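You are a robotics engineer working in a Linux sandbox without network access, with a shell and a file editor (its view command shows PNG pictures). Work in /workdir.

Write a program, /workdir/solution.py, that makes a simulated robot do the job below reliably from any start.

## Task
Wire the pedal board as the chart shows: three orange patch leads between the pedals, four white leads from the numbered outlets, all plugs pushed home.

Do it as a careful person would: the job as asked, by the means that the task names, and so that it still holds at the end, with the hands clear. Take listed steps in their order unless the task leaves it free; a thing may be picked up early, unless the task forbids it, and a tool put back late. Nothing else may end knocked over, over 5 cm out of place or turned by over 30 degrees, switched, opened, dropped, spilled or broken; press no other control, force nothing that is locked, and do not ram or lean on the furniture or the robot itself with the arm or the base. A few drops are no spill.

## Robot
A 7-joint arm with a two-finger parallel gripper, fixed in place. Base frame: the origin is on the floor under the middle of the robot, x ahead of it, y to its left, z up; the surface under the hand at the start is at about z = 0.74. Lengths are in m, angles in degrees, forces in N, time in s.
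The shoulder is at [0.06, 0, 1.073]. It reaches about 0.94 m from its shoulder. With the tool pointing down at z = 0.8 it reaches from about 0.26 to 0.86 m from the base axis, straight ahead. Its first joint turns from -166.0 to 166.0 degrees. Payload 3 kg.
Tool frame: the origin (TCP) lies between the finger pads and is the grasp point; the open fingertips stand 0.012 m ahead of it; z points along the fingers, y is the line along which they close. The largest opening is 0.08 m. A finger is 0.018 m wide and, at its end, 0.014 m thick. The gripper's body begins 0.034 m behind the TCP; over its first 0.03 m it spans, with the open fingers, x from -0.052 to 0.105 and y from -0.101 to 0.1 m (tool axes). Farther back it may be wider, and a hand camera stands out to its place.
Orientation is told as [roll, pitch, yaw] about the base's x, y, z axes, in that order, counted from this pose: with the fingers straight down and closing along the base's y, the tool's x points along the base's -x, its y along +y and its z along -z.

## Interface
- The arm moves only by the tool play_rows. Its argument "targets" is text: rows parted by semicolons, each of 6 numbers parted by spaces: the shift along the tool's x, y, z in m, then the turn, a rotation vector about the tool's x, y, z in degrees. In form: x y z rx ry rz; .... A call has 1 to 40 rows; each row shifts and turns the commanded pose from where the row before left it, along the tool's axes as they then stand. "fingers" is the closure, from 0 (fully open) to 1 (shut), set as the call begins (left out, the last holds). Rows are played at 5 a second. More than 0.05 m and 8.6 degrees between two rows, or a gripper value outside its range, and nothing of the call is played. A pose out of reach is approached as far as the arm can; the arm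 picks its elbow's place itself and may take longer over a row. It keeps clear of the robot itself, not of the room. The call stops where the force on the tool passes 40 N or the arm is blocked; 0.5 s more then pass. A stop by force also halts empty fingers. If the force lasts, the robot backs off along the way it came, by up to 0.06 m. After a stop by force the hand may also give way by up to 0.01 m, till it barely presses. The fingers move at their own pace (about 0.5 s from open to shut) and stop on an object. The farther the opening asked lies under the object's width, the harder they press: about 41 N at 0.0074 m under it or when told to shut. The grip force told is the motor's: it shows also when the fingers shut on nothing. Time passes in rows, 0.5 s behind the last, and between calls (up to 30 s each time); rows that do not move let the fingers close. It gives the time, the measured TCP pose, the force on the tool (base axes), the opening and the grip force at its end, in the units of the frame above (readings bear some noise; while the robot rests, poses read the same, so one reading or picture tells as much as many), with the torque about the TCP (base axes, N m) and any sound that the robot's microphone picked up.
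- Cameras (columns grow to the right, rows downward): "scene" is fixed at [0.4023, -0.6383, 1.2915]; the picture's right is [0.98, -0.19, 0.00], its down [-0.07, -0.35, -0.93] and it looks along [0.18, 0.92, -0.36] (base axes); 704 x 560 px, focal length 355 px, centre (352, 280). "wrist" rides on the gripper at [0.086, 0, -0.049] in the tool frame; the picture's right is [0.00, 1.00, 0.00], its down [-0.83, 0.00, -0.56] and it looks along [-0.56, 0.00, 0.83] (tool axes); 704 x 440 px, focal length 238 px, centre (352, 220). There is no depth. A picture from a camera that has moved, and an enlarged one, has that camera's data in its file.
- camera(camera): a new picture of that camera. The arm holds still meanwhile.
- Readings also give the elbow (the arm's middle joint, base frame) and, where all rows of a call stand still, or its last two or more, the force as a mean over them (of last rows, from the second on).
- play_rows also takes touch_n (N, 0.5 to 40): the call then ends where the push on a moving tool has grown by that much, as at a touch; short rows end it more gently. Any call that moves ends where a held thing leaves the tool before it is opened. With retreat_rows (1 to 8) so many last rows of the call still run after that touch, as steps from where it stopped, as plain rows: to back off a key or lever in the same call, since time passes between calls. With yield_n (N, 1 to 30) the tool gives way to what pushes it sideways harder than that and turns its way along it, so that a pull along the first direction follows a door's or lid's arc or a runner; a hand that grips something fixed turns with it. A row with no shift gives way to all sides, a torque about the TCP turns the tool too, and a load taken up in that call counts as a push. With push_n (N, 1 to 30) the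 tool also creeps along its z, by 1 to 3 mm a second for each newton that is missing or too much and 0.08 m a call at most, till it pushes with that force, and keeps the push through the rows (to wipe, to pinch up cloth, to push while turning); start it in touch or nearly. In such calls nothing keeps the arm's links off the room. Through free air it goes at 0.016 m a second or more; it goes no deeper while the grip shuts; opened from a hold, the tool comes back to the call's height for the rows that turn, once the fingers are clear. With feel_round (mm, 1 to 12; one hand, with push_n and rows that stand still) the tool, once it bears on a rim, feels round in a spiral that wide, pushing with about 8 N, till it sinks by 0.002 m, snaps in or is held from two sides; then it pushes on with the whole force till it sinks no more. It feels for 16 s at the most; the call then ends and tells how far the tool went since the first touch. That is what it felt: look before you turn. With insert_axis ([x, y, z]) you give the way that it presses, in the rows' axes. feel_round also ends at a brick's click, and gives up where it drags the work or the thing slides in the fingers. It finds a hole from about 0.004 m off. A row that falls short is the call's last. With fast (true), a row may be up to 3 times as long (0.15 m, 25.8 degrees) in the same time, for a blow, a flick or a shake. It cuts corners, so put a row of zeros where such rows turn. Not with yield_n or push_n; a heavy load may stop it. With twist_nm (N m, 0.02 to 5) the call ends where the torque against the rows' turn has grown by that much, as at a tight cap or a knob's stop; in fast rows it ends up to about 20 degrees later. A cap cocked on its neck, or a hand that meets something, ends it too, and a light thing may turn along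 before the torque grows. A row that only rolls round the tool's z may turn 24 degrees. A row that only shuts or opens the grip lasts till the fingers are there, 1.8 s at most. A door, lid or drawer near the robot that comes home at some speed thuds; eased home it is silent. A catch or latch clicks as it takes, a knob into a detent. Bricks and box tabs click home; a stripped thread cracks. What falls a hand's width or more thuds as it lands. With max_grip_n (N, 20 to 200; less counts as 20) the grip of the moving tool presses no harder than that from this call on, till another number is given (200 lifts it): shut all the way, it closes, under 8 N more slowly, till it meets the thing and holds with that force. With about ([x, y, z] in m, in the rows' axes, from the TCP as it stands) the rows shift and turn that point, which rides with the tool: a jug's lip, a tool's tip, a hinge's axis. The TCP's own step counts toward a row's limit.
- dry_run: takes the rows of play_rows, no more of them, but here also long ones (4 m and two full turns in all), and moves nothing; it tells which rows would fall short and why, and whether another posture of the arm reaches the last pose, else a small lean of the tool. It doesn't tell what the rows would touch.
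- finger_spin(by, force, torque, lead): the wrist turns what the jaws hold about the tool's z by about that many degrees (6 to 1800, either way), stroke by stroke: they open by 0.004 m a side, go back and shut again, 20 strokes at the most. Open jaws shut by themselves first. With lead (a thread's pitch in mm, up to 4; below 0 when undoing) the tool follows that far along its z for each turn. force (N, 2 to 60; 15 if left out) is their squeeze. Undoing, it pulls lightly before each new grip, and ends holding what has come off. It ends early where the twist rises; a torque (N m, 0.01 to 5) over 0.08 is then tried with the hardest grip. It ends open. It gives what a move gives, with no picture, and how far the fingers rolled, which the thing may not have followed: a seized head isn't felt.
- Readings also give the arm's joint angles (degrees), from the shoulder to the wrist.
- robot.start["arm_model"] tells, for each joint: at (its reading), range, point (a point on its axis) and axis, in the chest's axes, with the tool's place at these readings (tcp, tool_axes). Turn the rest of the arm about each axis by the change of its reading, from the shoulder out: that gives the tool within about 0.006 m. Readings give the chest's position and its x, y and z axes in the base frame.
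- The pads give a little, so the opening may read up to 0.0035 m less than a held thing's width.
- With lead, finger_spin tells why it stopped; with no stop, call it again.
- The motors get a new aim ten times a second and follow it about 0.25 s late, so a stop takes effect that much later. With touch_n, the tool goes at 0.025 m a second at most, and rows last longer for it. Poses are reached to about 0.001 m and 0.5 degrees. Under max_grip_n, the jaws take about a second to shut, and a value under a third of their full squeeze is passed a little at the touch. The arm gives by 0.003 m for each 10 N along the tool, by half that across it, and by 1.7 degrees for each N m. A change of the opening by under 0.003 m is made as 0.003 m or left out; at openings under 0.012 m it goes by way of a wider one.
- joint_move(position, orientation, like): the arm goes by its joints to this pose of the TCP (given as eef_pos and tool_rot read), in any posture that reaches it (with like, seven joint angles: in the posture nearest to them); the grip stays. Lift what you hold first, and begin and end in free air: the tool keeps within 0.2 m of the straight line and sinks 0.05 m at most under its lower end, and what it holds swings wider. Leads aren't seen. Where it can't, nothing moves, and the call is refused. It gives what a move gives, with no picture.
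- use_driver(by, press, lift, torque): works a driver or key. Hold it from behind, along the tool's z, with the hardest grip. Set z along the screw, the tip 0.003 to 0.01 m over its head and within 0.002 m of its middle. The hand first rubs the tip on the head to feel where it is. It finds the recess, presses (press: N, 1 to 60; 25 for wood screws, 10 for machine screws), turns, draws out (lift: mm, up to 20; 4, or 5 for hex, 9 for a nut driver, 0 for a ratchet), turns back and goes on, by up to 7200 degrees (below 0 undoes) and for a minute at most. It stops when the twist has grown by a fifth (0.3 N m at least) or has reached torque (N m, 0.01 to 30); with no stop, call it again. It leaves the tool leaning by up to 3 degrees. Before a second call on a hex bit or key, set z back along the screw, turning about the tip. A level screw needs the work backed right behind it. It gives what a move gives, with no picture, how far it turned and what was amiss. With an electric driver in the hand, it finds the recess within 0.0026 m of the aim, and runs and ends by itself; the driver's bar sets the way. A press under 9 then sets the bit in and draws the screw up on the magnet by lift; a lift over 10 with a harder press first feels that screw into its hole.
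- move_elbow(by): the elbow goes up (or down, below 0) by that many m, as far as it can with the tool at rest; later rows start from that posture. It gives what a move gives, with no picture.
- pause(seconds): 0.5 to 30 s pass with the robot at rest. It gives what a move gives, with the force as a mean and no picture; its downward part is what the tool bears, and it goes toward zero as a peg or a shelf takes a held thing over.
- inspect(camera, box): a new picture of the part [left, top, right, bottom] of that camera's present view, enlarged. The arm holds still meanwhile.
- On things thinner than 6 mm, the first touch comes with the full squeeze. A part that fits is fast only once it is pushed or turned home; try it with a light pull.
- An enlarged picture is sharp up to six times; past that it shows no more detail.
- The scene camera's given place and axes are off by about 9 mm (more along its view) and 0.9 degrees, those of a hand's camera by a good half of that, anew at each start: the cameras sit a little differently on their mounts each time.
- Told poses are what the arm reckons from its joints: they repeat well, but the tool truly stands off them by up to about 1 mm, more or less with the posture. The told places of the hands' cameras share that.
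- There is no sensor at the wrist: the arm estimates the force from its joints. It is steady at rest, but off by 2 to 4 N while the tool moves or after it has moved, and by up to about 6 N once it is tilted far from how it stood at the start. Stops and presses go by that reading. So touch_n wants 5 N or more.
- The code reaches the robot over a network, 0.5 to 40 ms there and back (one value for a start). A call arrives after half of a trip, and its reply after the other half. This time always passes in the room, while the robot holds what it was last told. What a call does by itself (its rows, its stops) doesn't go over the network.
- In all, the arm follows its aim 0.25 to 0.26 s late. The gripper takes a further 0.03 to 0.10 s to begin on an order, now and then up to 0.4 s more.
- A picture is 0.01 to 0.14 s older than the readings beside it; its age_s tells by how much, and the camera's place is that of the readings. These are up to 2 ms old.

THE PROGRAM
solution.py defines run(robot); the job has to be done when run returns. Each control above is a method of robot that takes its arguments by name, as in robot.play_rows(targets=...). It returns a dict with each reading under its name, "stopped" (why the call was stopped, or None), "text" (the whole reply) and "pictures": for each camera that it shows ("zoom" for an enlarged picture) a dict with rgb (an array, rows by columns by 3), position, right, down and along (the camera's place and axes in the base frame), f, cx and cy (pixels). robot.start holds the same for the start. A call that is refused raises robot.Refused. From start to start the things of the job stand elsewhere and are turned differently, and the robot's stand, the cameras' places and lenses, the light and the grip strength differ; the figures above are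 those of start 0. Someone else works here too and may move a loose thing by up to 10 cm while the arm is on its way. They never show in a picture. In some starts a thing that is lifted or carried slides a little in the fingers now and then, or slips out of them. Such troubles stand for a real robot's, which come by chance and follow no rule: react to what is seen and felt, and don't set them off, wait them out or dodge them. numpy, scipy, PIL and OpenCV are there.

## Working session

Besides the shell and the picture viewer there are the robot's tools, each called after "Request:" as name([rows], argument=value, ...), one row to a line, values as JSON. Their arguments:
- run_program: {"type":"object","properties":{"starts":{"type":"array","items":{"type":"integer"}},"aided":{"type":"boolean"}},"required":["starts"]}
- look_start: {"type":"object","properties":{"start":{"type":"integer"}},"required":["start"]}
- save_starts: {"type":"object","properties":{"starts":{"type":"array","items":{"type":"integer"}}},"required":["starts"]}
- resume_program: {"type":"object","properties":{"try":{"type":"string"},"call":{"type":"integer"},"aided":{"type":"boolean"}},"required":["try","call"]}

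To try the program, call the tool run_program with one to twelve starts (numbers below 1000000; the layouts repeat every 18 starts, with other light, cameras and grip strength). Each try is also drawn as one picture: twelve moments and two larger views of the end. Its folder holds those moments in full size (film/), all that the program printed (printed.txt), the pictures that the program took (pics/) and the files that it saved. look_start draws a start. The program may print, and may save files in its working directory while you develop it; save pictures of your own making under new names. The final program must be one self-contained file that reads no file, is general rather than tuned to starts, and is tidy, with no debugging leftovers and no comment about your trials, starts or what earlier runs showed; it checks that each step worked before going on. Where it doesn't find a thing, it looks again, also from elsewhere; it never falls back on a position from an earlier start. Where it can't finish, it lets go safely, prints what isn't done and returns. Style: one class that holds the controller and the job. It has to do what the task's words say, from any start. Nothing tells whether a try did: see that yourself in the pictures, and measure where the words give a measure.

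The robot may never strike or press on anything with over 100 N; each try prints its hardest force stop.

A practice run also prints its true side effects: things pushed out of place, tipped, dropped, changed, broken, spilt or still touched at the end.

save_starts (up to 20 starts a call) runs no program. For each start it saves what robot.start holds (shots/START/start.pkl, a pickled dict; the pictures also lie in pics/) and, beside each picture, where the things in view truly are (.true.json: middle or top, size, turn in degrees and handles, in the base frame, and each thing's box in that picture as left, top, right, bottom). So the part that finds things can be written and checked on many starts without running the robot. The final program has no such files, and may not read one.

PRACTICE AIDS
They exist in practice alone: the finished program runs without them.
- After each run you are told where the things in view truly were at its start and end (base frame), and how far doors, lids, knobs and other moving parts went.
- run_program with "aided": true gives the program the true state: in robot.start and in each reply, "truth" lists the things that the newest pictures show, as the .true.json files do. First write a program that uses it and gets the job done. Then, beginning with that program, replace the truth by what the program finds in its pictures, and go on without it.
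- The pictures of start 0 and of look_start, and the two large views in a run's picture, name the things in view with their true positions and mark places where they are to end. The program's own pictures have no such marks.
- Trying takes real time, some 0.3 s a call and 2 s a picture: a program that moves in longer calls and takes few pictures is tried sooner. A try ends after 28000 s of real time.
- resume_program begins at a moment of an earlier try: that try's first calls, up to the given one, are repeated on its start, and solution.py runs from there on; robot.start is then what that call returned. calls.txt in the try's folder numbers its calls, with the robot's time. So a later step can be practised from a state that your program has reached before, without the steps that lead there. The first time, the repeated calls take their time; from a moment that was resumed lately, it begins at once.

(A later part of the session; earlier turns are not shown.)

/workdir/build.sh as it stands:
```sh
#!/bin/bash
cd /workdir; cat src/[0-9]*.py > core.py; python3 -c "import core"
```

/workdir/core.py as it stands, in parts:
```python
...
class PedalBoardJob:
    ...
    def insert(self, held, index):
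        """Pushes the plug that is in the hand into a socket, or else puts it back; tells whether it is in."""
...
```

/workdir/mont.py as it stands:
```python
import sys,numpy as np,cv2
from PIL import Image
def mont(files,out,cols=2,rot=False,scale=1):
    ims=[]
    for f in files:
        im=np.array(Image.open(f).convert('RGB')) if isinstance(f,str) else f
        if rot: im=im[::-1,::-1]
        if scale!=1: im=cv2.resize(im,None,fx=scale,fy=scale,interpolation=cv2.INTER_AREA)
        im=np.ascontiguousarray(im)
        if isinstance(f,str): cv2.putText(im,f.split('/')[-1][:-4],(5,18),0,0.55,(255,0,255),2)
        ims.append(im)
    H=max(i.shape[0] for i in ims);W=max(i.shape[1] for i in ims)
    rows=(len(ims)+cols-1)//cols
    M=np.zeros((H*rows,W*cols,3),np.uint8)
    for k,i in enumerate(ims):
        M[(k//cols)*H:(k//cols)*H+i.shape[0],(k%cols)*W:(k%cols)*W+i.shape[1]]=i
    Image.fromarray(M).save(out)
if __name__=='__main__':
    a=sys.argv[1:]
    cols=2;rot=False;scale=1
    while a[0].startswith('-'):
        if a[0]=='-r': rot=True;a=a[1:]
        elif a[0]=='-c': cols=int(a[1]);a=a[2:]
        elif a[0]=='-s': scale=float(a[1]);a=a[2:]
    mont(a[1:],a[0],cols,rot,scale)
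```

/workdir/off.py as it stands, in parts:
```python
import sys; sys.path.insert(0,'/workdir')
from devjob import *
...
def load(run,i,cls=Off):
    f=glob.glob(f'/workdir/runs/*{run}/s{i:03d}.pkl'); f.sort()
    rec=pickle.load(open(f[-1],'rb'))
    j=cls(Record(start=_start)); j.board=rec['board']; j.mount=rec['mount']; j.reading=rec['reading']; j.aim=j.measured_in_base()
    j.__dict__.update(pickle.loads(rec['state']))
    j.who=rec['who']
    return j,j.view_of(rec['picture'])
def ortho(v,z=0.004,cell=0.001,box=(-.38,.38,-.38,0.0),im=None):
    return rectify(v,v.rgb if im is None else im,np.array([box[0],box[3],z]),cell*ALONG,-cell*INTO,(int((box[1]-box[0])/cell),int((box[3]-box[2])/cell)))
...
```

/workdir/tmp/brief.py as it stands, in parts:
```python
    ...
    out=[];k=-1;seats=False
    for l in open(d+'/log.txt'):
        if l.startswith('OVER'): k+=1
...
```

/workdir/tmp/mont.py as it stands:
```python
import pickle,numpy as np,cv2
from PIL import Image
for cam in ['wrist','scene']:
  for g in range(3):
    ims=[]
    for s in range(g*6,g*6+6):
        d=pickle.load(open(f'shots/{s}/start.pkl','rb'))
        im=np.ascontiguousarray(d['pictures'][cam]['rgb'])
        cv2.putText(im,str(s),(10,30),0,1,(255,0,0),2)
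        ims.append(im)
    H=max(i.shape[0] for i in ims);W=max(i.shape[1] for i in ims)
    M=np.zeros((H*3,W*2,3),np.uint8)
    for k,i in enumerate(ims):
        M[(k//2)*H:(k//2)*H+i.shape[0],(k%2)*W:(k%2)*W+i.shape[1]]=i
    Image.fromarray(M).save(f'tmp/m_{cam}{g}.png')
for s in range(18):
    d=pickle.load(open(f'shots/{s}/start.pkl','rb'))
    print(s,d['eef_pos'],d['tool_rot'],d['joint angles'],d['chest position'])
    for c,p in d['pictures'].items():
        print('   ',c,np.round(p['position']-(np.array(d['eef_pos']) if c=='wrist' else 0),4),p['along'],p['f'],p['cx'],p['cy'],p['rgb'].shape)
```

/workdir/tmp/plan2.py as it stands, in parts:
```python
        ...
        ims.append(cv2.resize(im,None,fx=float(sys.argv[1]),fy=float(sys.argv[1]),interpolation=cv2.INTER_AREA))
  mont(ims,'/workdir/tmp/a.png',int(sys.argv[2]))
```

Request:
run_program(starts=[117,118,119,120,121,122,123,124,125,126,127,132])

```text
start 117: the program ran to its end; ended at 740 s after 455 calls; force stops 0; side effects: none; picture: runs/022_start117/film.png
truly, at the start (base frame, m): power lead middle [0.217, 0.674, 0.742]; patch lead middle [0.165, 0.572, 0.743]; power lead middle [0.342, 0.518, 0.742]; patch lead middle [0.362, 0.505, 0.746]; patch plug middle [0.448, 0.594, 0.747], turned 127.0 degrees; patch plug middle [0.474, 0.559, 0.746], turned 125.0 degrees; power lead middle [0.429, 0.369, 0.743]; power plug middle [0.458, 0.482, 0.745], turned 156.0 degrees; power plug middle [0.478, 0.467, 0.746], turned 165.0 degrees; patch lead middle [0.478, 0.389, 0.745]; patch plug middle [0.572, 0.471, 0.746], turned 122.0 degrees; patch plug middle [0.593, 0.431, 0.746], turned 121.0 degrees; power lead middle [0.45, 0.249, 0.742]; power plug middle [0.541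, 0.317, 0.745], turned 116.0 degrees; power plug middle [0.559, 0.28, 0.745], turned 116.0 degrees; humbucker middle [0.656, 0.133, 0.75], turned -41.0 degrees
truly, at the end (base frame, m): power lead middle [0.343, 0.625, 0.767]; power plug middle [0.332, 0.77, 0.784], turned 136.0 degrees; power plug middle [0.489, 0.613, 0.784], turned 134.0 degrees; patch lead middle [0.29, 0.652, 0.764]; patch plug middle [0.36, 0.752, 0.784], turned 135.0 degrees; patch plug middle [0.389, 0.722, 0.784], turned 135.0 degrees; power lead middle [0.358, 0.592, 0.76]; power plug middle [0.408, 0.694, 0.784], turned 135.0 degrees; power plug middle [0.466, 0.637, 0.784], turned 135.0 degrees; patch lead middle [0.43, 0.53, 0.764]; patch plug middle [0.436, 0.675, 0.784], turned 136.0 degrees; patch plug middle [0.577, 0.536, 0.784], turned 135.0 degrees; power lead middle [0.528, 0.44, 0.767]; power plug middle [0.514, 0.589, 0.784], turned 136.0 degrees; power plug middle [0.672, 0.431, 0.784], turned 135.0 degrees; patch lead middle [0.555, 0.388, 0.764]
All plugs are home. home 14 traced 7 setbacks 0

start 118: the program ran to its end; ended at 1217 s after 665 calls; force stops 0; side effects: none; picture: runs/022_start118/film.png
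truly, at the start (base frame, m): power lead middle [0.26, 0.603, 0.742]; power plug middle [0.333, 0.691, 0.745], turned 129.0 degrees; power plug middle [0.36, 0.659, 0.745], turned 129.0 degrees; patch lead middle [0.271, 0.48, 0.743]; patch plug middle [0.338, 0.584, 0.746], turned 138.0 degrees; patch plug middle [0.369, 0.556, 0.746], turned 138.0 degrees; power lead middle [0.39, 0.425, 0.742]; power plug middle [0.434, 0.53, 0.745], turned 146.0 degrees; power plug middle [0.469, 0.507, 0.745], turned 146.0 degrees; patch lead middle [0.404, 0.342, 0.744]; patch plug middle [0.464, 0.449, 0.746], turned 141.0 degrees; patch plug middle [0.497, 0.424, 0.746], turned 139.0 degrees; power lead middle [0.469, 0.397, 0.742]; power plug middle [0.517, 0.501, 0.745], turned 144.0 degrees; power plug middle [0.551, 0.476, 0.745], turned 144.0 degrees; patch lead middle [0.553, 0.278, 0.743]
truly, at the end (base frame, m): power lead middle [0.405, 0.552, 0.778]; power plug middle [0.383, 0.685, 0.784], turned 136.0 degrees; power plug middle [0.543, 0.531, 0.784], turned 136.0 degrees; patch lead middle [0.359, 0.565, 0.763]; patch plug middle [0.412, 0.668, 0.784], turned 136.0 degrees; patch plug middle [0.442, 0.639, 0.784], turned 136.0 degrees; power lead middle [0.422, 0.497, 0.764]; power plug middle [0.46, 0.609, 0.784], turned 136.0 degrees; power plug middle [0.519, 0.554, 0.784], turned 136.0 degrees; patch lead middle [0.487, 0.445, 0.766]; patch plug middle [0.49, 0.593, 0.784], turned 137.0 degrees; patch plug middle [0.632, 0.456, 0.784], turned 135.0 degrees; power lead middle [0.605, 0.352, 0.772]; power plug middle [0.567, 0.507, 0.784], turned 135.0 degrees; power plug middle [0.729, 0.352, 0.784], turned 137.0 degrees; patch lead middle [0.613,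 0.309, 0.763]
All plugs are home. home 14 traced 7 setbacks 11

start 119: the program ran to its end; ended at 1011 s after 577 calls; force stops 0; side effects: none; picture: runs/022_start119/film.png
truly, at the start (base frame, m): power lead middle [0.204, 0.504, 0.742]; power plug middle [0.266, 0.6, 0.745], turned 136.0 degrees; power plug middle [0.296, 0.571, 0.745], turned 136.0 degrees; patch lead middle [0.221, 0.409, 0.743]; patch plug middle [0.285, 0.515, 0.746], turned 139.0 degrees; patch plug middle [0.317, 0.488, 0.746], turned 139.0 degrees; power lead middle [0.314, 0.458, 0.743]; power plug middle [0.373, 0.554, 0.745], turned 137.0 degrees; power plug middle [0.404, 0.526, 0.745], turned 137.0 degrees; patch lead middle [0.338, 0.361, 0.743]; patch plug middle [0.432, 0.442, 0.746], turned 121.0 degrees; patch plug middle [0.453, 0.406, 0.746], turned 121.0 degrees; power lead middle [0.427, 0.306, 0.742]; power plug middle [0.515, 0.379, 0.745], turned 119.0 degrees; power plug middle [0.535, 0.342, 0.745], turned 119.0 degrees; patch lead middle [0.518, 0.213, 0.744]
truly, at the end (base frame, m): power lead middle [0.364, 0.472, 0.77]; power plug middle [0.349, 0.619, 0.784], turned 137.0 degrees; power plug middle [0.51, 0.465, 0.784], turned 135.0 degrees; patch lead middle [0.314, 0.499, 0.764]; patch plug middle [0.379, 0.602, 0.784], turned 136.0 degrees; patch plug middle [0.409, 0.573, 0.784], turned 136.0 degrees; power lead middle [0.383, 0.436, 0.763]; power plug middle [0.428, 0.545, 0.784], turned 136.0 degrees; power plug middle [0.485, 0.488, 0.784], turned 136.0 degrees; patch lead middle [0.451, 0.382, 0.763]; patch plug middle [0.457, 0.527, 0.784], turned 136.0 degrees; patch plug middle [0.597, 0.388, 0.784], turned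 135.0 degrees; power lead middle [0.547, 0.295, 0.768]; power plug middle [0.535, 0.441, 0.784], turned 137.0 degrees; power plug middle [0.694, 0.286, 0.784], turned 135.0 degrees; patch lead middle [0.577, 0.244, 0.764]
All plugs are home. home 14 traced 7 setbacks 9

start 120: the program ran to its end; ended at 631 s after 406 calls; force stops 0; side effects: none; picture: runs/022_start120/film.png
truly, at the start (base frame, m): power lead middle [0.172, 0.682, 0.742]; power plug middle [0.267, 0.746, 0.745], turned 113.0 degrees; power plug middle [0.283, 0.707, 0.745], turned 113.0 degrees; patch lead middle [0.188, 0.508, 0.743]; patch plug middle [0.248, 0.616, 0.746], turned 141.0 degrees; patch plug middle [0.281, 0.589, 0.746], turned 141.0 degrees; power lead middle [0.32, 0.471, 0.742]; power plug middle [0.335, 0.584, 0.745], turned 162.0 degrees; power plug middle [0.374, 0.571, 0.745], turned 161.0 degrees; patch lead middle [0.367, 0.462, 0.745]; patch plug middle [0.441, 0.563, 0.746], turned 138.0 degrees; patch plug middle [0.465, 0.531, 0.746], turned 136.0 degrees; power lead middle [0.411, 0.402, 0.742]; power plug middle [0.475, 0.497, 0.745], turned 135.0 degrees; power plug middle [0.505, 0.467, 0.745], turned 135.0 degrees; patch lead middle [0.486, 0.322, 0.743]
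truly, at the end (base frame, m): power lead middle [0.34, 0.633, 0.767]; power plug middle [0.33, 0.779, 0.784], turned 135.0 degrees; power plug middle [0.486, 0.621, 0.784], turned 134.0 degrees; patch lead middle [0.288, 0.662, 0.765]; patch plug middle [0.358, 0.761, 0.784], turned 134.0 degrees; patch plug middle [0.387, 0.731, 0.784], turned 135.0 degrees; power lead middle [0.358, 0.596, 0.761]; power plug middle [0.405, 0.702, 0.784], turned 135.0 degrees; power plug middle [0.462, 0.645, 0.784], turned 134.0 degrees; patch lead middle [0.427, 0.537, 0.765]; patch plug middle [0.434, 0.684, 0.784], turned 135.0 degrees; patch plug middle [0.572, 0.543, 0.784], turned 134.0 degrees; power lead middle [0.485, 0.465, 0.762]; power plug middle [0.532, 0.571, 0.784], turned 135.0 degrees; power plug middle [0.59, 0.514, 0.784], turned 135.0 degrees; patch lead middle [0.546, 0.397, 0.764]
All plugs are home. home 14 traced 7 setbacks 0

start 121: the program ran to its end; ended at 799 s after 481 calls; force stops 0; side effects: none; picture: runs/022_start121/film.png
truly, at the start (base frame, m): power lead middle [0.076, 0.593, 0.742]; power plug middle [0.117, 0.7, 0.745], turned 148.0 degrees; power plug middle [0.153, 0.678, 0.745], turned 148.0 degrees; patch lead middle [0.109, 0.484, 0.745]; patch plug middle [0.155, 0.6, 0.746], turned 150.0 degrees; patch plug middle [0.189, 0.575, 0.746], turned 147.0 degrees; power lead middle [0.166, 0.482, 0.742]; power plug middle [0.237, 0.571, 0.745], turned 132.0 degrees; power plug middle [0.265, 0.541, 0.745], turned 130.0 degrees; patch lead middle [0.247, 0.421, 0.743]; patch plug middle [0.304, 0.53, 0.746], turned 143.0 degrees; patch plug middle [0.337, 0.504, 0.746], turned 143.0 degrees; power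 lead middle [0.283, 0.36, 0.742]; power plug middle [0.342, 0.458, 0.745], turned 138.0 degrees; power plug middle [0.373, 0.43, 0.745], turned 138.0 degrees; patch lead middle [0.375, 0.281, 0.743]
truly, at the end (base frame, m): power lead middle [0.226, 0.566, 0.77]; power plug middle [0.221, 0.713, 0.784], turned 132.0 degrees; power plug middle [0.371, 0.549, 0.784], turned 132.0 degrees; patch lead middle [0.177, 0.595, 0.764]; patch plug middle [0.248, 0.694, 0.784], turned 132.0 degrees; patch plug middle [0.277, 0.663, 0.784], turned 133.0 degrees; power lead middle [0.238, 0.531, 0.762]; power plug middle [0.293, 0.633, 0.784], turned 133.0 degrees; power plug middle [0.348, 0.573, 0.784], turned 132.0 degrees; patch lead middle [0.31, 0.467, 0.765]; patch plug middle [0.321, 0.614, 0.784], turned 133.0 degrees; patch plug middle [0.455, 0.468, 0.784], turned 132.0 degrees; power lead middle [0.4, 0.374, 0.766]; power plug middle [0.393, 0.522, 0.784], turned 134.0 degrees; power plug middle [0.544, 0.359, 0.784], turned 132.0 degrees; patch lead middle [0.424, 0.326, 0.763]
All plugs are home. home 14 traced 7 setbacks 2

start 122: the program ran to its end; ended at 683 s after 455 calls; force stops 0; side effects: none; picture: runs/022_start122/film.png
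truly, at the start (base frame, m): power lead middle [0.076, 0.646, 0.742]; power plug middle [0.128, 0.753, 0.745], turned 150.0 degrees; power plug middle [0.153, 0.722, 0.745], turned 145.0 degrees; patch lead middle [0.145, 0.618, 0.743]; patch plug middle [0.212, 0.72, 0.746], turned 139.0 degrees; patch plug middle [0.242, 0.695, 0.746], turned 137.0 degrees; power lead middle [0.222, 0.598, 0.742]; power plug middle [0.296, 0.685, 0.745], turned 129.0 degrees; power plug middle [0.322, 0.653, 0.745], turned 129.0 degrees; patch lead middle [0.264, 0.529, 0.743]; patch plug middle [0.349, 0.618, 0.746], turned 127.0 degrees; patch plug middle [0.375, 0.584, 0.746], turned 127.0 degrees; power lead middle [0.29, 0.45, 0.742]; power plug middle [0.372, 0.53, 0.745], turned 123.0 degrees; power plug middle [0.395, 0.495, 0.745], turned 123.0 degrees; patch lead middle [0.361, 0.38, 0.743]
truly, at the end (base frame, m): power lead middle [0.24, 0.68, 0.77]; power plug middle [0.232, 0.827, 0.784], turned 135.0 degrees; power plug middle [0.386, 0.667, 0.784], turned 133.0 degrees; patch lead middle [0.19, 0.708, 0.764]; patch plug middle [0.26, 0.809, 0.784], turned 133.0 degrees; patch plug middle [0.288, 0.777, 0.784], turned 134.0 degrees; power lead middle [0.256, 0.644, 0.762]; power plug middle [0.306, 0.749, 0.784], turned 134.0 degrees; power plug middle [0.362, 0.69, 0.784], turned 134.0 degrees; patch lead middle [0.326, 0.584, 0.765]; patch plug middle [0.335, 0.73, 0.784], turned 134.0 degrees; patch plug middle [0.472, 0.588, 0.784], turned 133.0 degrees; power lead middle [0.377, 0.522, 0.761]; power plug middle [0.433, 0.617, 0.784], turned 134.0 degrees; power plug middle [0.489, 0.559, 0.784], turned 133.0 degrees; patch lead middle [0.429, 0.476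, 0.77]
All plugs are home. home 14 traced 7 setbacks 5

start 123: the program ran to its end; ended at 700 s after 447 calls; force stops 0; side effects: none; picture: runs/022_start123/film.png
truly, at the start (base frame, m): power lead middle [0.07, 0.658, 0.742]; power plug middle [0.126, 0.757, 0.745], turned 140.0 degrees; power plug middle [0.158, 0.73, 0.745], turned 140.0 degrees; patch lead middle [0.029, 0.522, 0.743]; patch plug middle [0.115, 0.61, 0.746], turned 126.0 degrees; patch plug middle [0.14, 0.577, 0.746], turned 126.0 degrees; power lead middle [0.203, 0.563, 0.742]; power plug middle [0.209, 0.677, 0.745], turned 166.0 degrees; power plug middle [0.25, 0.667, 0.745], turned 166.0 degrees; patch lead middle [0.174, 0.449, 0.744]; patch plug middle [0.256, 0.542, 0.747], turned 129.0 degrees; patch plug middle [0.282, 0.508, 0.746], turned 129.0 degrees; power lead middle [0.284, 0.464, 0.742]; power plug middle [0.349, 0.56, 0.745], turned 130.0 degrees; power plug middle [0.376, 0.528, 0.745], turned 130.0 degrees; patch lead middle [0.32, 0.314, 0.744]
truly, at the end (base frame, m): power lead middle [0.203, 0.62, 0.762]; power plug middle [0.189, 0.765, 0.784], turned 137.0 degrees; power plug middle [0.348, 0.61, 0.784], turned 135.0 degrees; patch lead middle [0.15, 0.646, 0.765]; patch plug middle [0.217, 0.747, 0.784], turned 136.0 degrees; patch plug middle [0.248, 0.719, 0.784], turned 136.0 degrees; power lead middle [0.238, 0.639, 0.769]; power plug middle [0.266, 0.689, 0.784], turned 138.0 degrees; power plug middle [0.324, 0.634, 0.784], turned 137.0 degrees; patch lead middle [0.292, 0.526, 0.764]; patch plug middle [0.295, 0.673, 0.784], turned 136.0 degrees; patch plug middle [0.437, 0.535, 0.784], turned 135.0 degrees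; power lead middle [0.363, 0.447, 0.76]; power plug middle [0.397, 0.563, 0.784], turned 136.0 degrees; power plug middle [0.456, 0.507, 0.784], turned 136.0 degrees; patch lead middle [0.418, 0.387, 0.765]
All plugs are home. home 14 traced 7 setbacks 3

start 124: the program ran to its end; ended at 655 s after 443 calls; force stops 0; side effects: none; picture: runs/022_start124/film.png
truly, at the start (base frame, m): power lead middle [0.084, 0.624, 0.742]; power plug middle [0.136, 0.725, 0.745], turned 142.0 degrees; power plug middle [0.169, 0.699, 0.745], turned 142.0 degrees; patch lead middle [0.122, 0.541, 0.743]; patch plug middle [0.18, 0.649, 0.746], turned 142.0 degrees; patch plug middle [0.214, 0.624, 0.746], turned 142.0 degrees; power lead middle [0.144, 0.463, 0.742]; power plug middle [0.201, 0.562, 0.745], turned 139.0 degrees; power plug middle [0.232, 0.535, 0.745], turned 139.0 degrees; patch lead middle [0.244, 0.413, 0.743]; patch plug middle [0.302, 0.522, 0.746], turned 142.0 degrees; patch plug middle [0.335, 0.496, 0.746], turned 142.0 degrees; power lead middle [0.316, 0.343, 0.742]; power plug middle [0.352, 0.451, 0.745], turned 151.0 degrees; power plug middle [0.389, 0.43, 0.745], turned 151.0 degrees; patch lead middle [0.36, 0.262, 0.743]
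truly, at the end (base frame, m): power lead middle [0.208, 0.588, 0.774]; power plug middle [0.352, 0.571, 0.785], turned 136.0 degrees; power plug middle [0.193, 0.727, 0.784], turned 137.0 degrees; patch lead middle [0.188, 0.592, 0.769]; patch plug middle [0.222, 0.71, 0.784], turned 136.0 degrees; patch plug middle [0.252, 0.68, 0.784], turned 136.0 degrees; power lead middle [0.233, 0.539, 0.762]; power plug middle [0.27, 0.652, 0.784], turned 136.0 degrees; power plug middle [0.328, 0.596, 0.784], turned 136.0 degrees; patch lead middle [0.296, 0.486, 0.767]; patch plug middle [0.298, 0.633, 0.784], turned 136.0 degrees; patch plug middle [0.441, 0.496, 0.784], turned 135.0 degrees; power lead middle [0.355, 0.418, 0.762]; power plug middle [0.401, 0.524, 0.784], turned 136.0 degrees; power plug middle [0.459, 0.468, 0.784], turned 136.0 degrees; patch lead middle [0.418, 0.352, 0.764]
All plugs are home. home 14 traced 7 setbacks 1

start 125: the program ran to its end; ended at 599 s after 411 calls; force stops 0; side effects: none; picture: runs/022_start125/film.png
truly, at the start (base frame, m): power lead middle [0.17, 0.595, 0.742]; power plug middle [0.264, 0.66, 0.745], turned 114.0 degrees; power plug middle [0.281, 0.622, 0.745], turned 114.0 degrees; patch lead middle [0.278, 0.514, 0.743]; patch plug middle [0.36, 0.607, 0.746], turned 130.0 degrees; patch plug middle [0.386, 0.574, 0.746], turned 128.0 degrees; power lead middle [0.356, 0.495, 0.742]; power plug middle [0.447, 0.565, 0.745], turned 117.0 degrees; power plug middle [0.465, 0.527, 0.745], turned 115.0 degrees; patch lead middle [0.416, 0.362, 0.743]; patch plug middle [0.479, 0.468, 0.746], turned 140.0 degrees; patch plug middle [0.511, 0.441, 0.746], turned 140.0 degrees; power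 lead middle [0.508, 0.346, 0.742]; power plug middle [0.601, 0.412, 0.745], turned 114.0 degrees; power plug middle [0.619, 0.374, 0.745], turned 114.0 degrees; patch lead middle [0.434, 0.246, 0.743]
truly, at the end (base frame, m): power lead middle [0.422, 0.524, 0.765]; power plug middle [0.473, 0.63, 0.784], turned 132.0 degrees; power plug middle [0.527, 0.57, 0.784], turned 132.0 degrees; patch lead middle [0.354, 0.595, 0.764]; patch plug middle [0.428, 0.69, 0.784], turned 132.0 degrees; patch plug middle [0.456, 0.659, 0.784], turned 132.0 degrees; power lead middle [0.405, 0.562, 0.768]; power plug middle [0.4, 0.709, 0.784], turned 133.0 degrees; power plug middle [0.55, 0.544, 0.784], turned 131.0 degrees; patch lead middle [0.487, 0.463, 0.764]; patch plug middle [0.501, 0.61, 0.784], turned 132.0 degrees; patch plug middle [0.633, 0.463, 0.784], turned 131.0 degrees; power lead middle [0.543, 0.392, 0.758]; power plug middle [0.595, 0.493, 0.784], turned 132.0 degrees; power plug middle [0.649, 0.433, 0.784], turned 132.0 degrees; patch lead middle [0.603, 0.322, 0.766]
All plugs are home. home 14 traced 7 setbacks 1

start 126: the program ran to its end; ended at 649 s after 426 calls; force stops 0; side effects: none; picture: runs/022_start126/film.png
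truly, at the start (base frame, m): power lead middle [0.075, 0.468, 0.742]; power plug middle [0.14, 0.562, 0.745], turned 135.0 degrees; power plug middle [0.169, 0.532, 0.745], turned 135.0 degrees; patch lead middle [0.136, 0.497, 0.744]; patch plug middle [0.216, 0.591, 0.746], turned 131.0 degrees; patch plug middle [0.242, 0.56, 0.746], turned 129.0 degrees; power lead middle [0.201, 0.424, 0.742]; power plug middle [0.269, 0.52, 0.745], turned 142.0 degrees; power plug middle [0.287, 0.49, 0.745], turned 136.0 degrees; patch lead middle [0.269, 0.395, 0.743]; patch plug middle [0.353, 0.485, 0.746], turned 128.0 degrees; patch plug middle [0.379, 0.452, 0.746], turned 126.0 degrees; power lead middle [0.34, 0.313, 0.742]; power plug middle [0.405, 0.407, 0.745], turned 134.0 degrees; power plug middle [0.435, 0.377, 0.745], turned 134.0 degrees; patch lead middle [0.431, 0.245, 0.743]
truly, at the end (base frame, m): power lead middle [0.267, 0.518, 0.784]; power plug middle [0.25, 0.663, 0.784], turned 139.0 degrees; power plug middle [0.417, 0.516, 0.784], turned 138.0 degrees; patch lead middle [0.218, 0.542, 0.765]; patch plug middle [0.279, 0.647, 0.784], turned 139.0 degrees; patch plug middle [0.311, 0.619, 0.784], turned 139.0 degrees; power lead middle [0.281, 0.5, 0.775]; power plug middle [0.331, 0.592, 0.784], turned 139.0 degrees; power plug middle [0.392, 0.538, 0.784], turned 139.0 degrees; patch lead middle [0.364, 0.427, 0.766]; patch plug middle [0.36, 0.574, 0.784], turned 139.0 degrees; patch plug middle [0.508, 0.444, 0.784], turned 138.0 degrees; power lead middle [0.424, 0.364, 0.761]; power plug middle [0.468, 0.47, 0.784], turned 139.0 degrees; power plug middle [0.528, 0.417, 0.784], turned 139.0 degrees; patch lead middle [0.496, 0.296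, 0.765]
All plugs are home. home 14 traced 7 setbacks 1

start 127: the program ran to its end; ended at 689 s after 472 calls; force stops 0; side effects: none; picture: runs/022_start127/film.png
truly, at the start (base frame, m): power lead middle [-0.024, 0.652, 0.742]; power plug middle [0.049, 0.74, 0.745], turned 130.0 degrees; power plug middle [0.076, 0.708, 0.745], turned 130.0 degrees; patch lead middle [0.094, 0.557, 0.743]; patch plug middle [0.152, 0.666, 0.746], turned 143.0 degrees; patch plug middle [0.185, 0.64, 0.746], turned 143.0 degrees; power lead middle [0.148, 0.524, 0.742]; power plug middle [0.212, 0.618, 0.745], turned 135.0 degrees; power plug middle [0.242, 0.588, 0.745], turned 135.0 degrees; patch lead middle [0.201, 0.46, 0.743]; patch plug middle [0.265, 0.566, 0.746], turned 139.0 degrees; patch plug middle [0.297, 0.539, 0.746], turned 139.0 degrees; power lead middle [0.255, 0.385, 0.742]; power plug middle [0.32, 0.479, 0.745], turned 134.0 degrees; power plug middle [0.35, 0.449, 0.745], turned 134.0 degrees; patch lead middle [0.321, 0.324, 0.743]
truly, at the end (base frame, m): power lead middle [0.178, 0.641, 0.767]; power plug middle [0.175, 0.789, 0.784], turned 131.0 degrees; power plug middle [0.322, 0.622, 0.784], turned 131.0 degrees; patch lead middle [0.126, 0.677, 0.765]; patch plug middle [0.203, 0.77, 0.784], turned 131.0 degrees; patch plug middle [0.231, 0.738, 0.784], turned 131.0 degrees; power lead middle [0.192, 0.606, 0.761]; power plug middle [0.247, 0.708, 0.784], turned 131.0 degrees; power plug middle [0.3, 0.647, 0.784], turned 131.0 degrees; patch lead middle [0.259, 0.542, 0.765]; patch plug middle [0.274, 0.688, 0.784], turned 132.0 degrees; patch plug middle [0.404, 0.54, 0.784], turned 131.0 degrees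; power lead middle [0.314, 0.468, 0.761]; power plug middle [0.368, 0.571, 0.784], turned 131.0 degrees; power plug middle [0.421, 0.51, 0.784], turned 131.0 degrees; patch lead middle [0.356, 0.429, 0.767]
All plugs are home. home 14 traced 6 setbacks 3

start 132: the program ran to its end; ended at 815 s after 504 calls; force stops 0; side effects: none; picture: runs/022_start132/film.png
truly, at the start (base frame, m): power lead middle [0.087, 0.583, 0.742]; power plug middle [0.106, 0.695, 0.745], turned 157.0 degrees; power plug middle [0.145, 0.68, 0.745], turned 156.0 degrees; patch lead middle [0.123, 0.578, 0.746]; patch plug middle [0.204, 0.672, 0.746], turned 131.0 degrees; patch plug middle [0.229, 0.64, 0.746], turned 129.0 degrees; power lead middle [0.242, 0.526, 0.742]; power plug middle [0.277, 0.635, 0.745], turned 151.0 degrees; power plug middle [0.314, 0.615, 0.745], turned 151.0 degrees; patch lead middle [0.238, 0.454, 0.745]; patch plug middle [0.322, 0.544, 0.747], turned 131.0 degrees; patch plug middle [0.345, 0.513, 0.746], turned 127.0 degrees; power lead middle [0.302, 0.384, 0.742]; power plug middle [0.368, 0.476, 0.745], turned 134.0 degrees; power plug middle [0.397, 0.446, 0.745], turned 134.0 degrees; patch lead middle [0.396, 0.265, 0.743]
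truly, at the end (base frame, m): power lead middle [0.279, 0.606, 0.772]; power plug middle [0.412, 0.582, 0.784], turned 133.0 degrees; power plug middle [0.257, 0.741, 0.784], turned 136.0 degrees; patch lead middle [0.216, 0.623, 0.763]; patch plug middle [0.285, 0.722, 0.784], turned 134.0 degrees; patch plug middle [0.315, 0.693, 0.784], turned 135.0 degrees; power lead middle [0.288, 0.556, 0.762]; power plug middle [0.333, 0.664, 0.784], turned 135.0 degrees; power plug middle [0.39, 0.607, 0.784], turned 135.0 degrees; patch lead middle [0.352, 0.499, 0.773]; patch plug middle [0.361, 0.646, 0.784], turned 135.0 degrees; patch plug middle [0.5, 0.505, 0.784], turned 135.0 degrees; power lead middle [0.447, 0.412, 0.769]; power plug middle [0.437, 0.557, 0.784], turned 135.0 degrees; power plug middle [0.594, 0.399, 0.784], turned 134.0 degrees; patch lead middle [0.474, 0.362, 0.764]
All plugs are home. home 14 traced 7 setbacks 4
```

```bash
cd /workdir; python3 tmp/brief.py '022_*'; for r in runs/022_*; do echo -n "${r#runs/022_start}: "; sed -n '/^SEATS.*1, 2, 3, 4/,$p' $r/log.txt | grep seated | awk '{printf "%s:%s ",$2,$3}'; echo; done; cat > tmp/last.py <<'E'
import sys; sys.path.insert(0,'/workdir')
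from off import *
ims=[]
for r in sorted(glob.glob('/workdir/runs/'+sys.argv[1])):
    k=int([l for l in open(r+'/log.txt') if l.startswith('OVER')][-1].split()[1][1:])
    vs=[load(r.split('/')[-1],k+i) for i in range(3)]; j=vs[0][0]
    box=(-.3,.3,-.27,0.03); im=ortho(vs[0][1],0.02,0.0013,box)
    for _,v in vs[1:]:
        o=ortho(v,0.02,0.0013,box); m=cv2.erode((o.max(2)>0).astype(np.uint8),None)>0; im[m]=o[m]
    cv2.putText(im,r.split('start')[1],(4,im.shape[0]-6),0,0.5,(255,255,0),1); ims.append(im)
mont(ims,'/workdir/tmp/a.png',3)
E
python3 tmp/last.py '022_*'
```

```text
117 #0:6 #1:4 #2:13 #3:12 #4:5eh #5:10h #6:1 #7:7 #8:3 #9:2 #10:8(5)h #11:14 #12:9 #13:11 SEATST DONE14
118 #0:13 #1:12 #2:8 #3:6 #4:4 #5:7 #6:14(6)ehSX #7tug14(7)HHHHHH #8:14(4)ptX #9tug14(9) #10:14(5) #11:9 #12:11 #13:3 #14tug2(7) #15:2 #16:10h #17:5 #18:1(6)ctX #19tug1(7) #20tug1(9)HHH #21tug1(11) #22:1(10)etX #23tug1(13) #24:1(5)e SEATST DONE14
119 #0:8 #1:14 #2:6 #3:4 #4:5eh #5:10h #6:3 #7:2(4)tX #8tug2(7) #9:7 #10:2(4) #11:13 #12tug12(7) #13:12(6) #14:1(5) #15tug9(5) #16:9(6)dX #17tug9(7) #18tug11(5) #19:11(5) #20:9(4) SEATST DONE14
120 #0:12 #1:13 #2:9 #3:11 #4:6 #5:4 #6:10e #7:5 #8:8 #9:14 #10:1 #11:7 #12:3 #13:2 SEATST DONE14
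121 #0:8 #1:14 #2:9 #3:13 #4:12 #5tug11(7) #6:11 #7:10 #8:5 #9:4 #10:6 #11:3 #12tug2(7) #13:7 #14:2 #15:1 SEATST DONE14
122 #0:13 #1:12 #2:3 #3:2ctX #4:14e #5:6dX #6:4 #7:6(4) #8:10 #9:5 #10:7 #11tug2(7) #12:1(6) #13:11 #14:9 #15:8 #18:2(4) SEATST DONE14
123 #0:13 #1:12 #2:11 #3:9 #4:7 #5:1 #6:4 #7:8 #8:14 #9:10 #10tug6(7) #11:6(5)etXHHH BOARD #12:5 #13tug6(9) #14:6(8) #15:3 #16:2 SEATST DONE14
124 #0:12 #1:13(6) #2:9 #3:11 #4:1 #5:2 #6:3 #7:4 #8:6(5) #9:10 #10:5dX #11:8 #12:5(4) #13:14 #14:7 SEATST DONE14
125 #0:3h #1:2 #2:7 #3:1 #4:9 #5:11 #6:10 #7:5 #8:6 #9:4 #10:8 #11:14 #12:13(4) #13tug12(7) #14:12 SEATST DONE14
126 #0:13 #1:12h #2:9 #3:11 #4:8e #5:14 #6:10 #7:5 #8:6 #9:4 #10:3 #11:2 #12tug7(5) #13:7 #14:1 SEATST DONE14
127 #0:13 #1:12 #2:2 #3:3 #4:6 #5:4 #6:14 #7:9(4) #8:11 #9:10eh #10:5 #11:8 pull8 #15:8 #16:7 #17:1 SEATST DONE14
132 #0:4 #1:3h #2:2 #3:9 #4:11 #5:13h #6:12(4)tX #7:12(6)h #8:1 #9tug6(7) #10:6(4)tX #11:6(8) #12:7 #13:8(4) #14:14 #15tug5(5) #16:5(4) #17:10 SEATST DONE14
117: 1:-1.4 2:-0.2 3:-0.0 4:-0.6 5:0.0 6:-0.9 7:-2.0 8:-0.8 9:-0.6 10:-1.0 11:-1.0 12:0.7 13:-1.2 14:-1.0 
118: 1:-1.7 2:-1.0 3:-0.8 4:0.5 5:-1.0 6:-0.6 7:-0.3 8:0.7 9:0.4 10:0.3 11:0.4 12:0.8 13:0.3 14:0.8 
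119: 1:0.1 2:-1.2 3:-0.9 4:-1.1 5:-0.7 6:0.5 7:-0.3 8:-0.7 9:-0.1 10:1.3 11:0.4 12:-0.5 13:-0.8 14:-0.6 
120: 1:-1.0 2:-1.2 3:-0.7 4:-1.1 5:-0.9 6:-0.7 7:-0.9 8:-0.8 9:0.5 10:-1.0 11:-1.0 12:-0.2 13:-0.4 14:-0.4 
121: 1:-1.5 2:0.1 3:-0.9 4:-0.4 5:-1.3 6:0.2 7:-0.9 8:0.3 9:-0.2 10:-1.2 11:-1.2 12:-1.1 13:-1.8 14:-1.4 
122: 1:-1.6 2:-1.2 3:-0.5 4:0.1 5:-0.6 6:1.0 7:-1.3 8:0.9 9:-1.2 10:-0.5 11:-0.4 12:-0.3 13:-0.7 14:0.1 
123: 1:-0.1 2:1.3 3:0.1 4:-0.4 5:-0.4 6:-1.1 7:0.8 8:-1.8 9:0.5 10:-1.0 11:0.3 12:-0.5 13:-0.7 14:-1.0 
124: 1:-0.4 2:-0.8 3:-1.0 4:-1.0 5:0.8 6:-0.3 7:-1.5 8:1.0 9:-0.2 10:-0.1 11:-0.3 12:0.1 13:-0.6 14:-0.5 
125: 1:0.1 2:-1.4 3:0.6 4:-1.0 5:-0.6 6:-0.8 7:-1.9 8:-0.6 9:0.2 10:-0.8 11:-0.7 12:-0.6 13:-1.2 14:-1.1 
126: 1:-1.8 2:-1.3 3:-1.2 4:-0.8 5:0.4 6:-0.7 7:-0.7 8:0.5 9:0.8 10:1.0 11:0.5 12:1.2 13:0.4 14:-0.1 
127: 1:0.4 2:-1.0 3:-0.7 4:-0.5 5:-0.5 6:0.1 7:0.1 8:-1.5 9:-0.4 10:-0.8 11:-1.0 12:-0.5 13:-0.6 14:-1.2 
132: 1:-1.7 2:0.6 3:-0.9 4:-1.3 5:-1.2 6:-1.8 7:0.2 8:-0.4 9:0.5 10:-1.0 11:-1.1 12:-0.8 13:0.1 14:-1.1 
```

View /workdir/tmp/a.png

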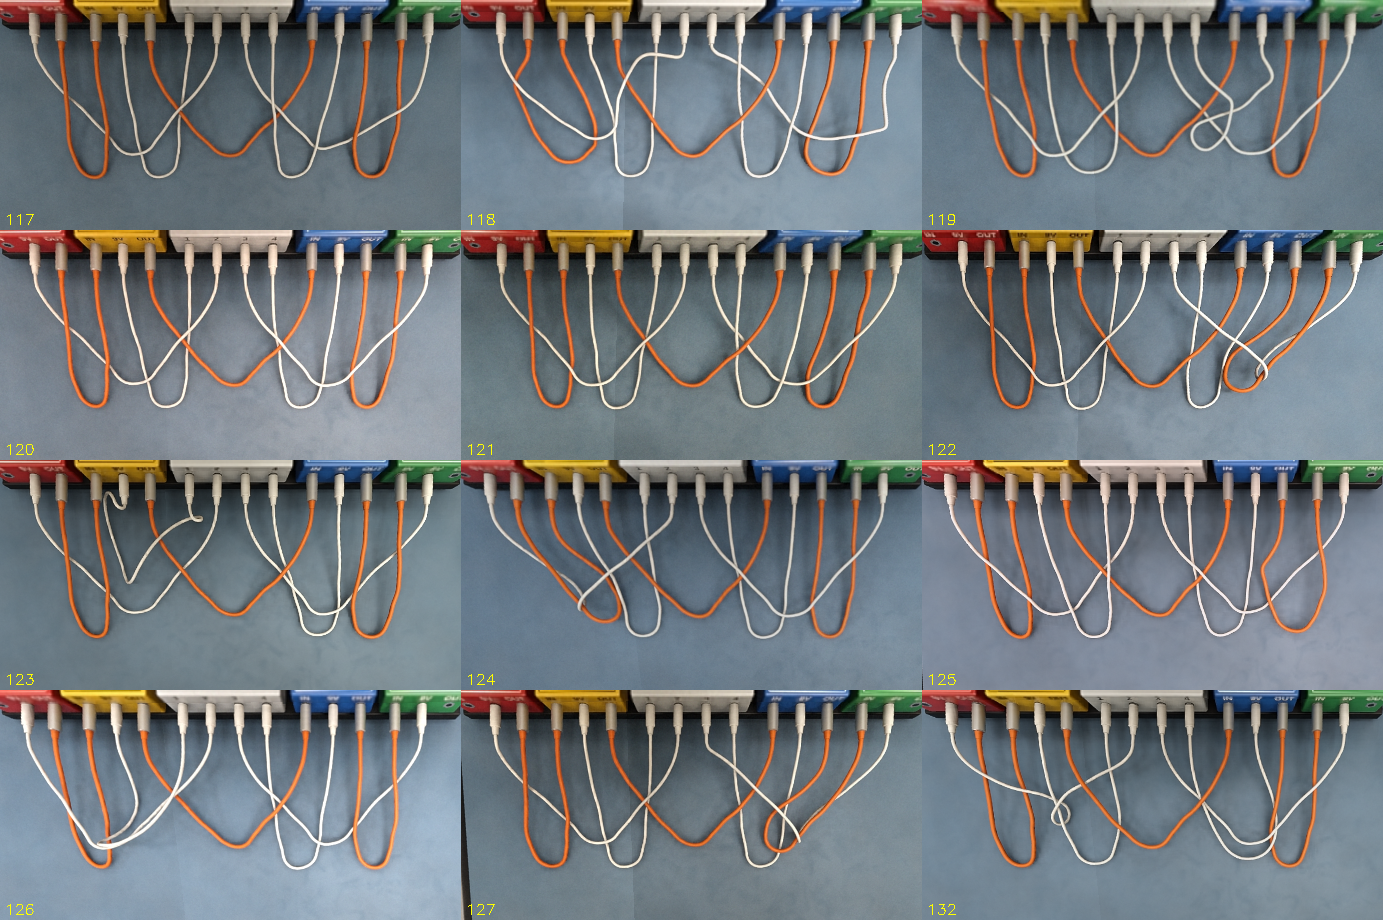

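```bash
cd /workdir && ls && ./build.sh && wc core.py src/*.py && awk 'length>120 {print FILENAME": "FNR": "length}' src/*.py | head -60
```

```text
__pycache__
build.sh
core.py
dev.py
devjob.py
ed.py
exp1.py
geo.py
mkdev.sh
mont.py
off.py
overs.py
pics
runs
shots
solution.py
src
start0
tmp
  1737  11484  98674 core.py
   139    722   5306 src/00_head.py
   119    618   6151 src/10_arm.py
   224   1484  12836 src/20_board.py
    68    504   4449 src/25_chart.py
   109    774   6683 src/30_fit.py
   290   2055  17740 src/40_leads.py
   362   2664  22650 src/50_grasp.py
   207   1348  11192 src/60_plug.py
   219   1315  11667 src/70_job.py
  3474  22968 197348 total
src/10_arm.py: 50: 124
src/10_arm.py: 95: 125
src/20_board.py: 54: 123
src/25_chart.py: 5: 125
src/25_chart.py: 12: 129
src/25_chart.py: 14: 129
src/30_fit.py: 46: 123
src/30_fit.py: 49: 121
src/30_fit.py: 59: 123
src/30_fit.py: 82: 123
src/40_leads.py: 102: 121
src/40_leads.py: 119: 125
src/40_leads.py: 130: 128
src/40_leads.py: 169: 127
src/40_leads.py: 187: 125
src/40_leads.py: 210: 126
src/40_leads.py: 218: 131
src/40_leads.py: 257: 125
src/50_grasp.py: 13: 124
src/50_grasp.py: 16: 124
src/50_grasp.py: 68: 126
src/50_grasp.py: 95: 125
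src/50_grasp.py: 111: 137
src/50_grasp.py: 135: 128
src/50_grasp.py: 136: 122
src/50_grasp.py: 144: 125
src/50_grasp.py: 149: 121
src/50_grasp.py: 150: 130
src/50_grasp.py: 155: 121
src/50_grasp.py: 157: 128
src/50_grasp.py: 158: 123
src/50_grasp.py: 167: 125
src/50_grasp.py: 185: 126
src/50_grasp.py: 221: 126
src/50_grasp.py: 311: 122
src/50_grasp.py: 332: 130
src/50_grasp.py: 335: 134
src/50_grasp.py: 338: 133
src/60_plug.py: 18: 126
src/60_plug.py: 38: 129
src/60_plug.py: 153: 133
src/70_job.py: 69: 124
src/70_job.py: 88: 125
src/70_job.py: 104: 126
src/70_job.py: 111: 125
src/70_job.py: 214: 127
```

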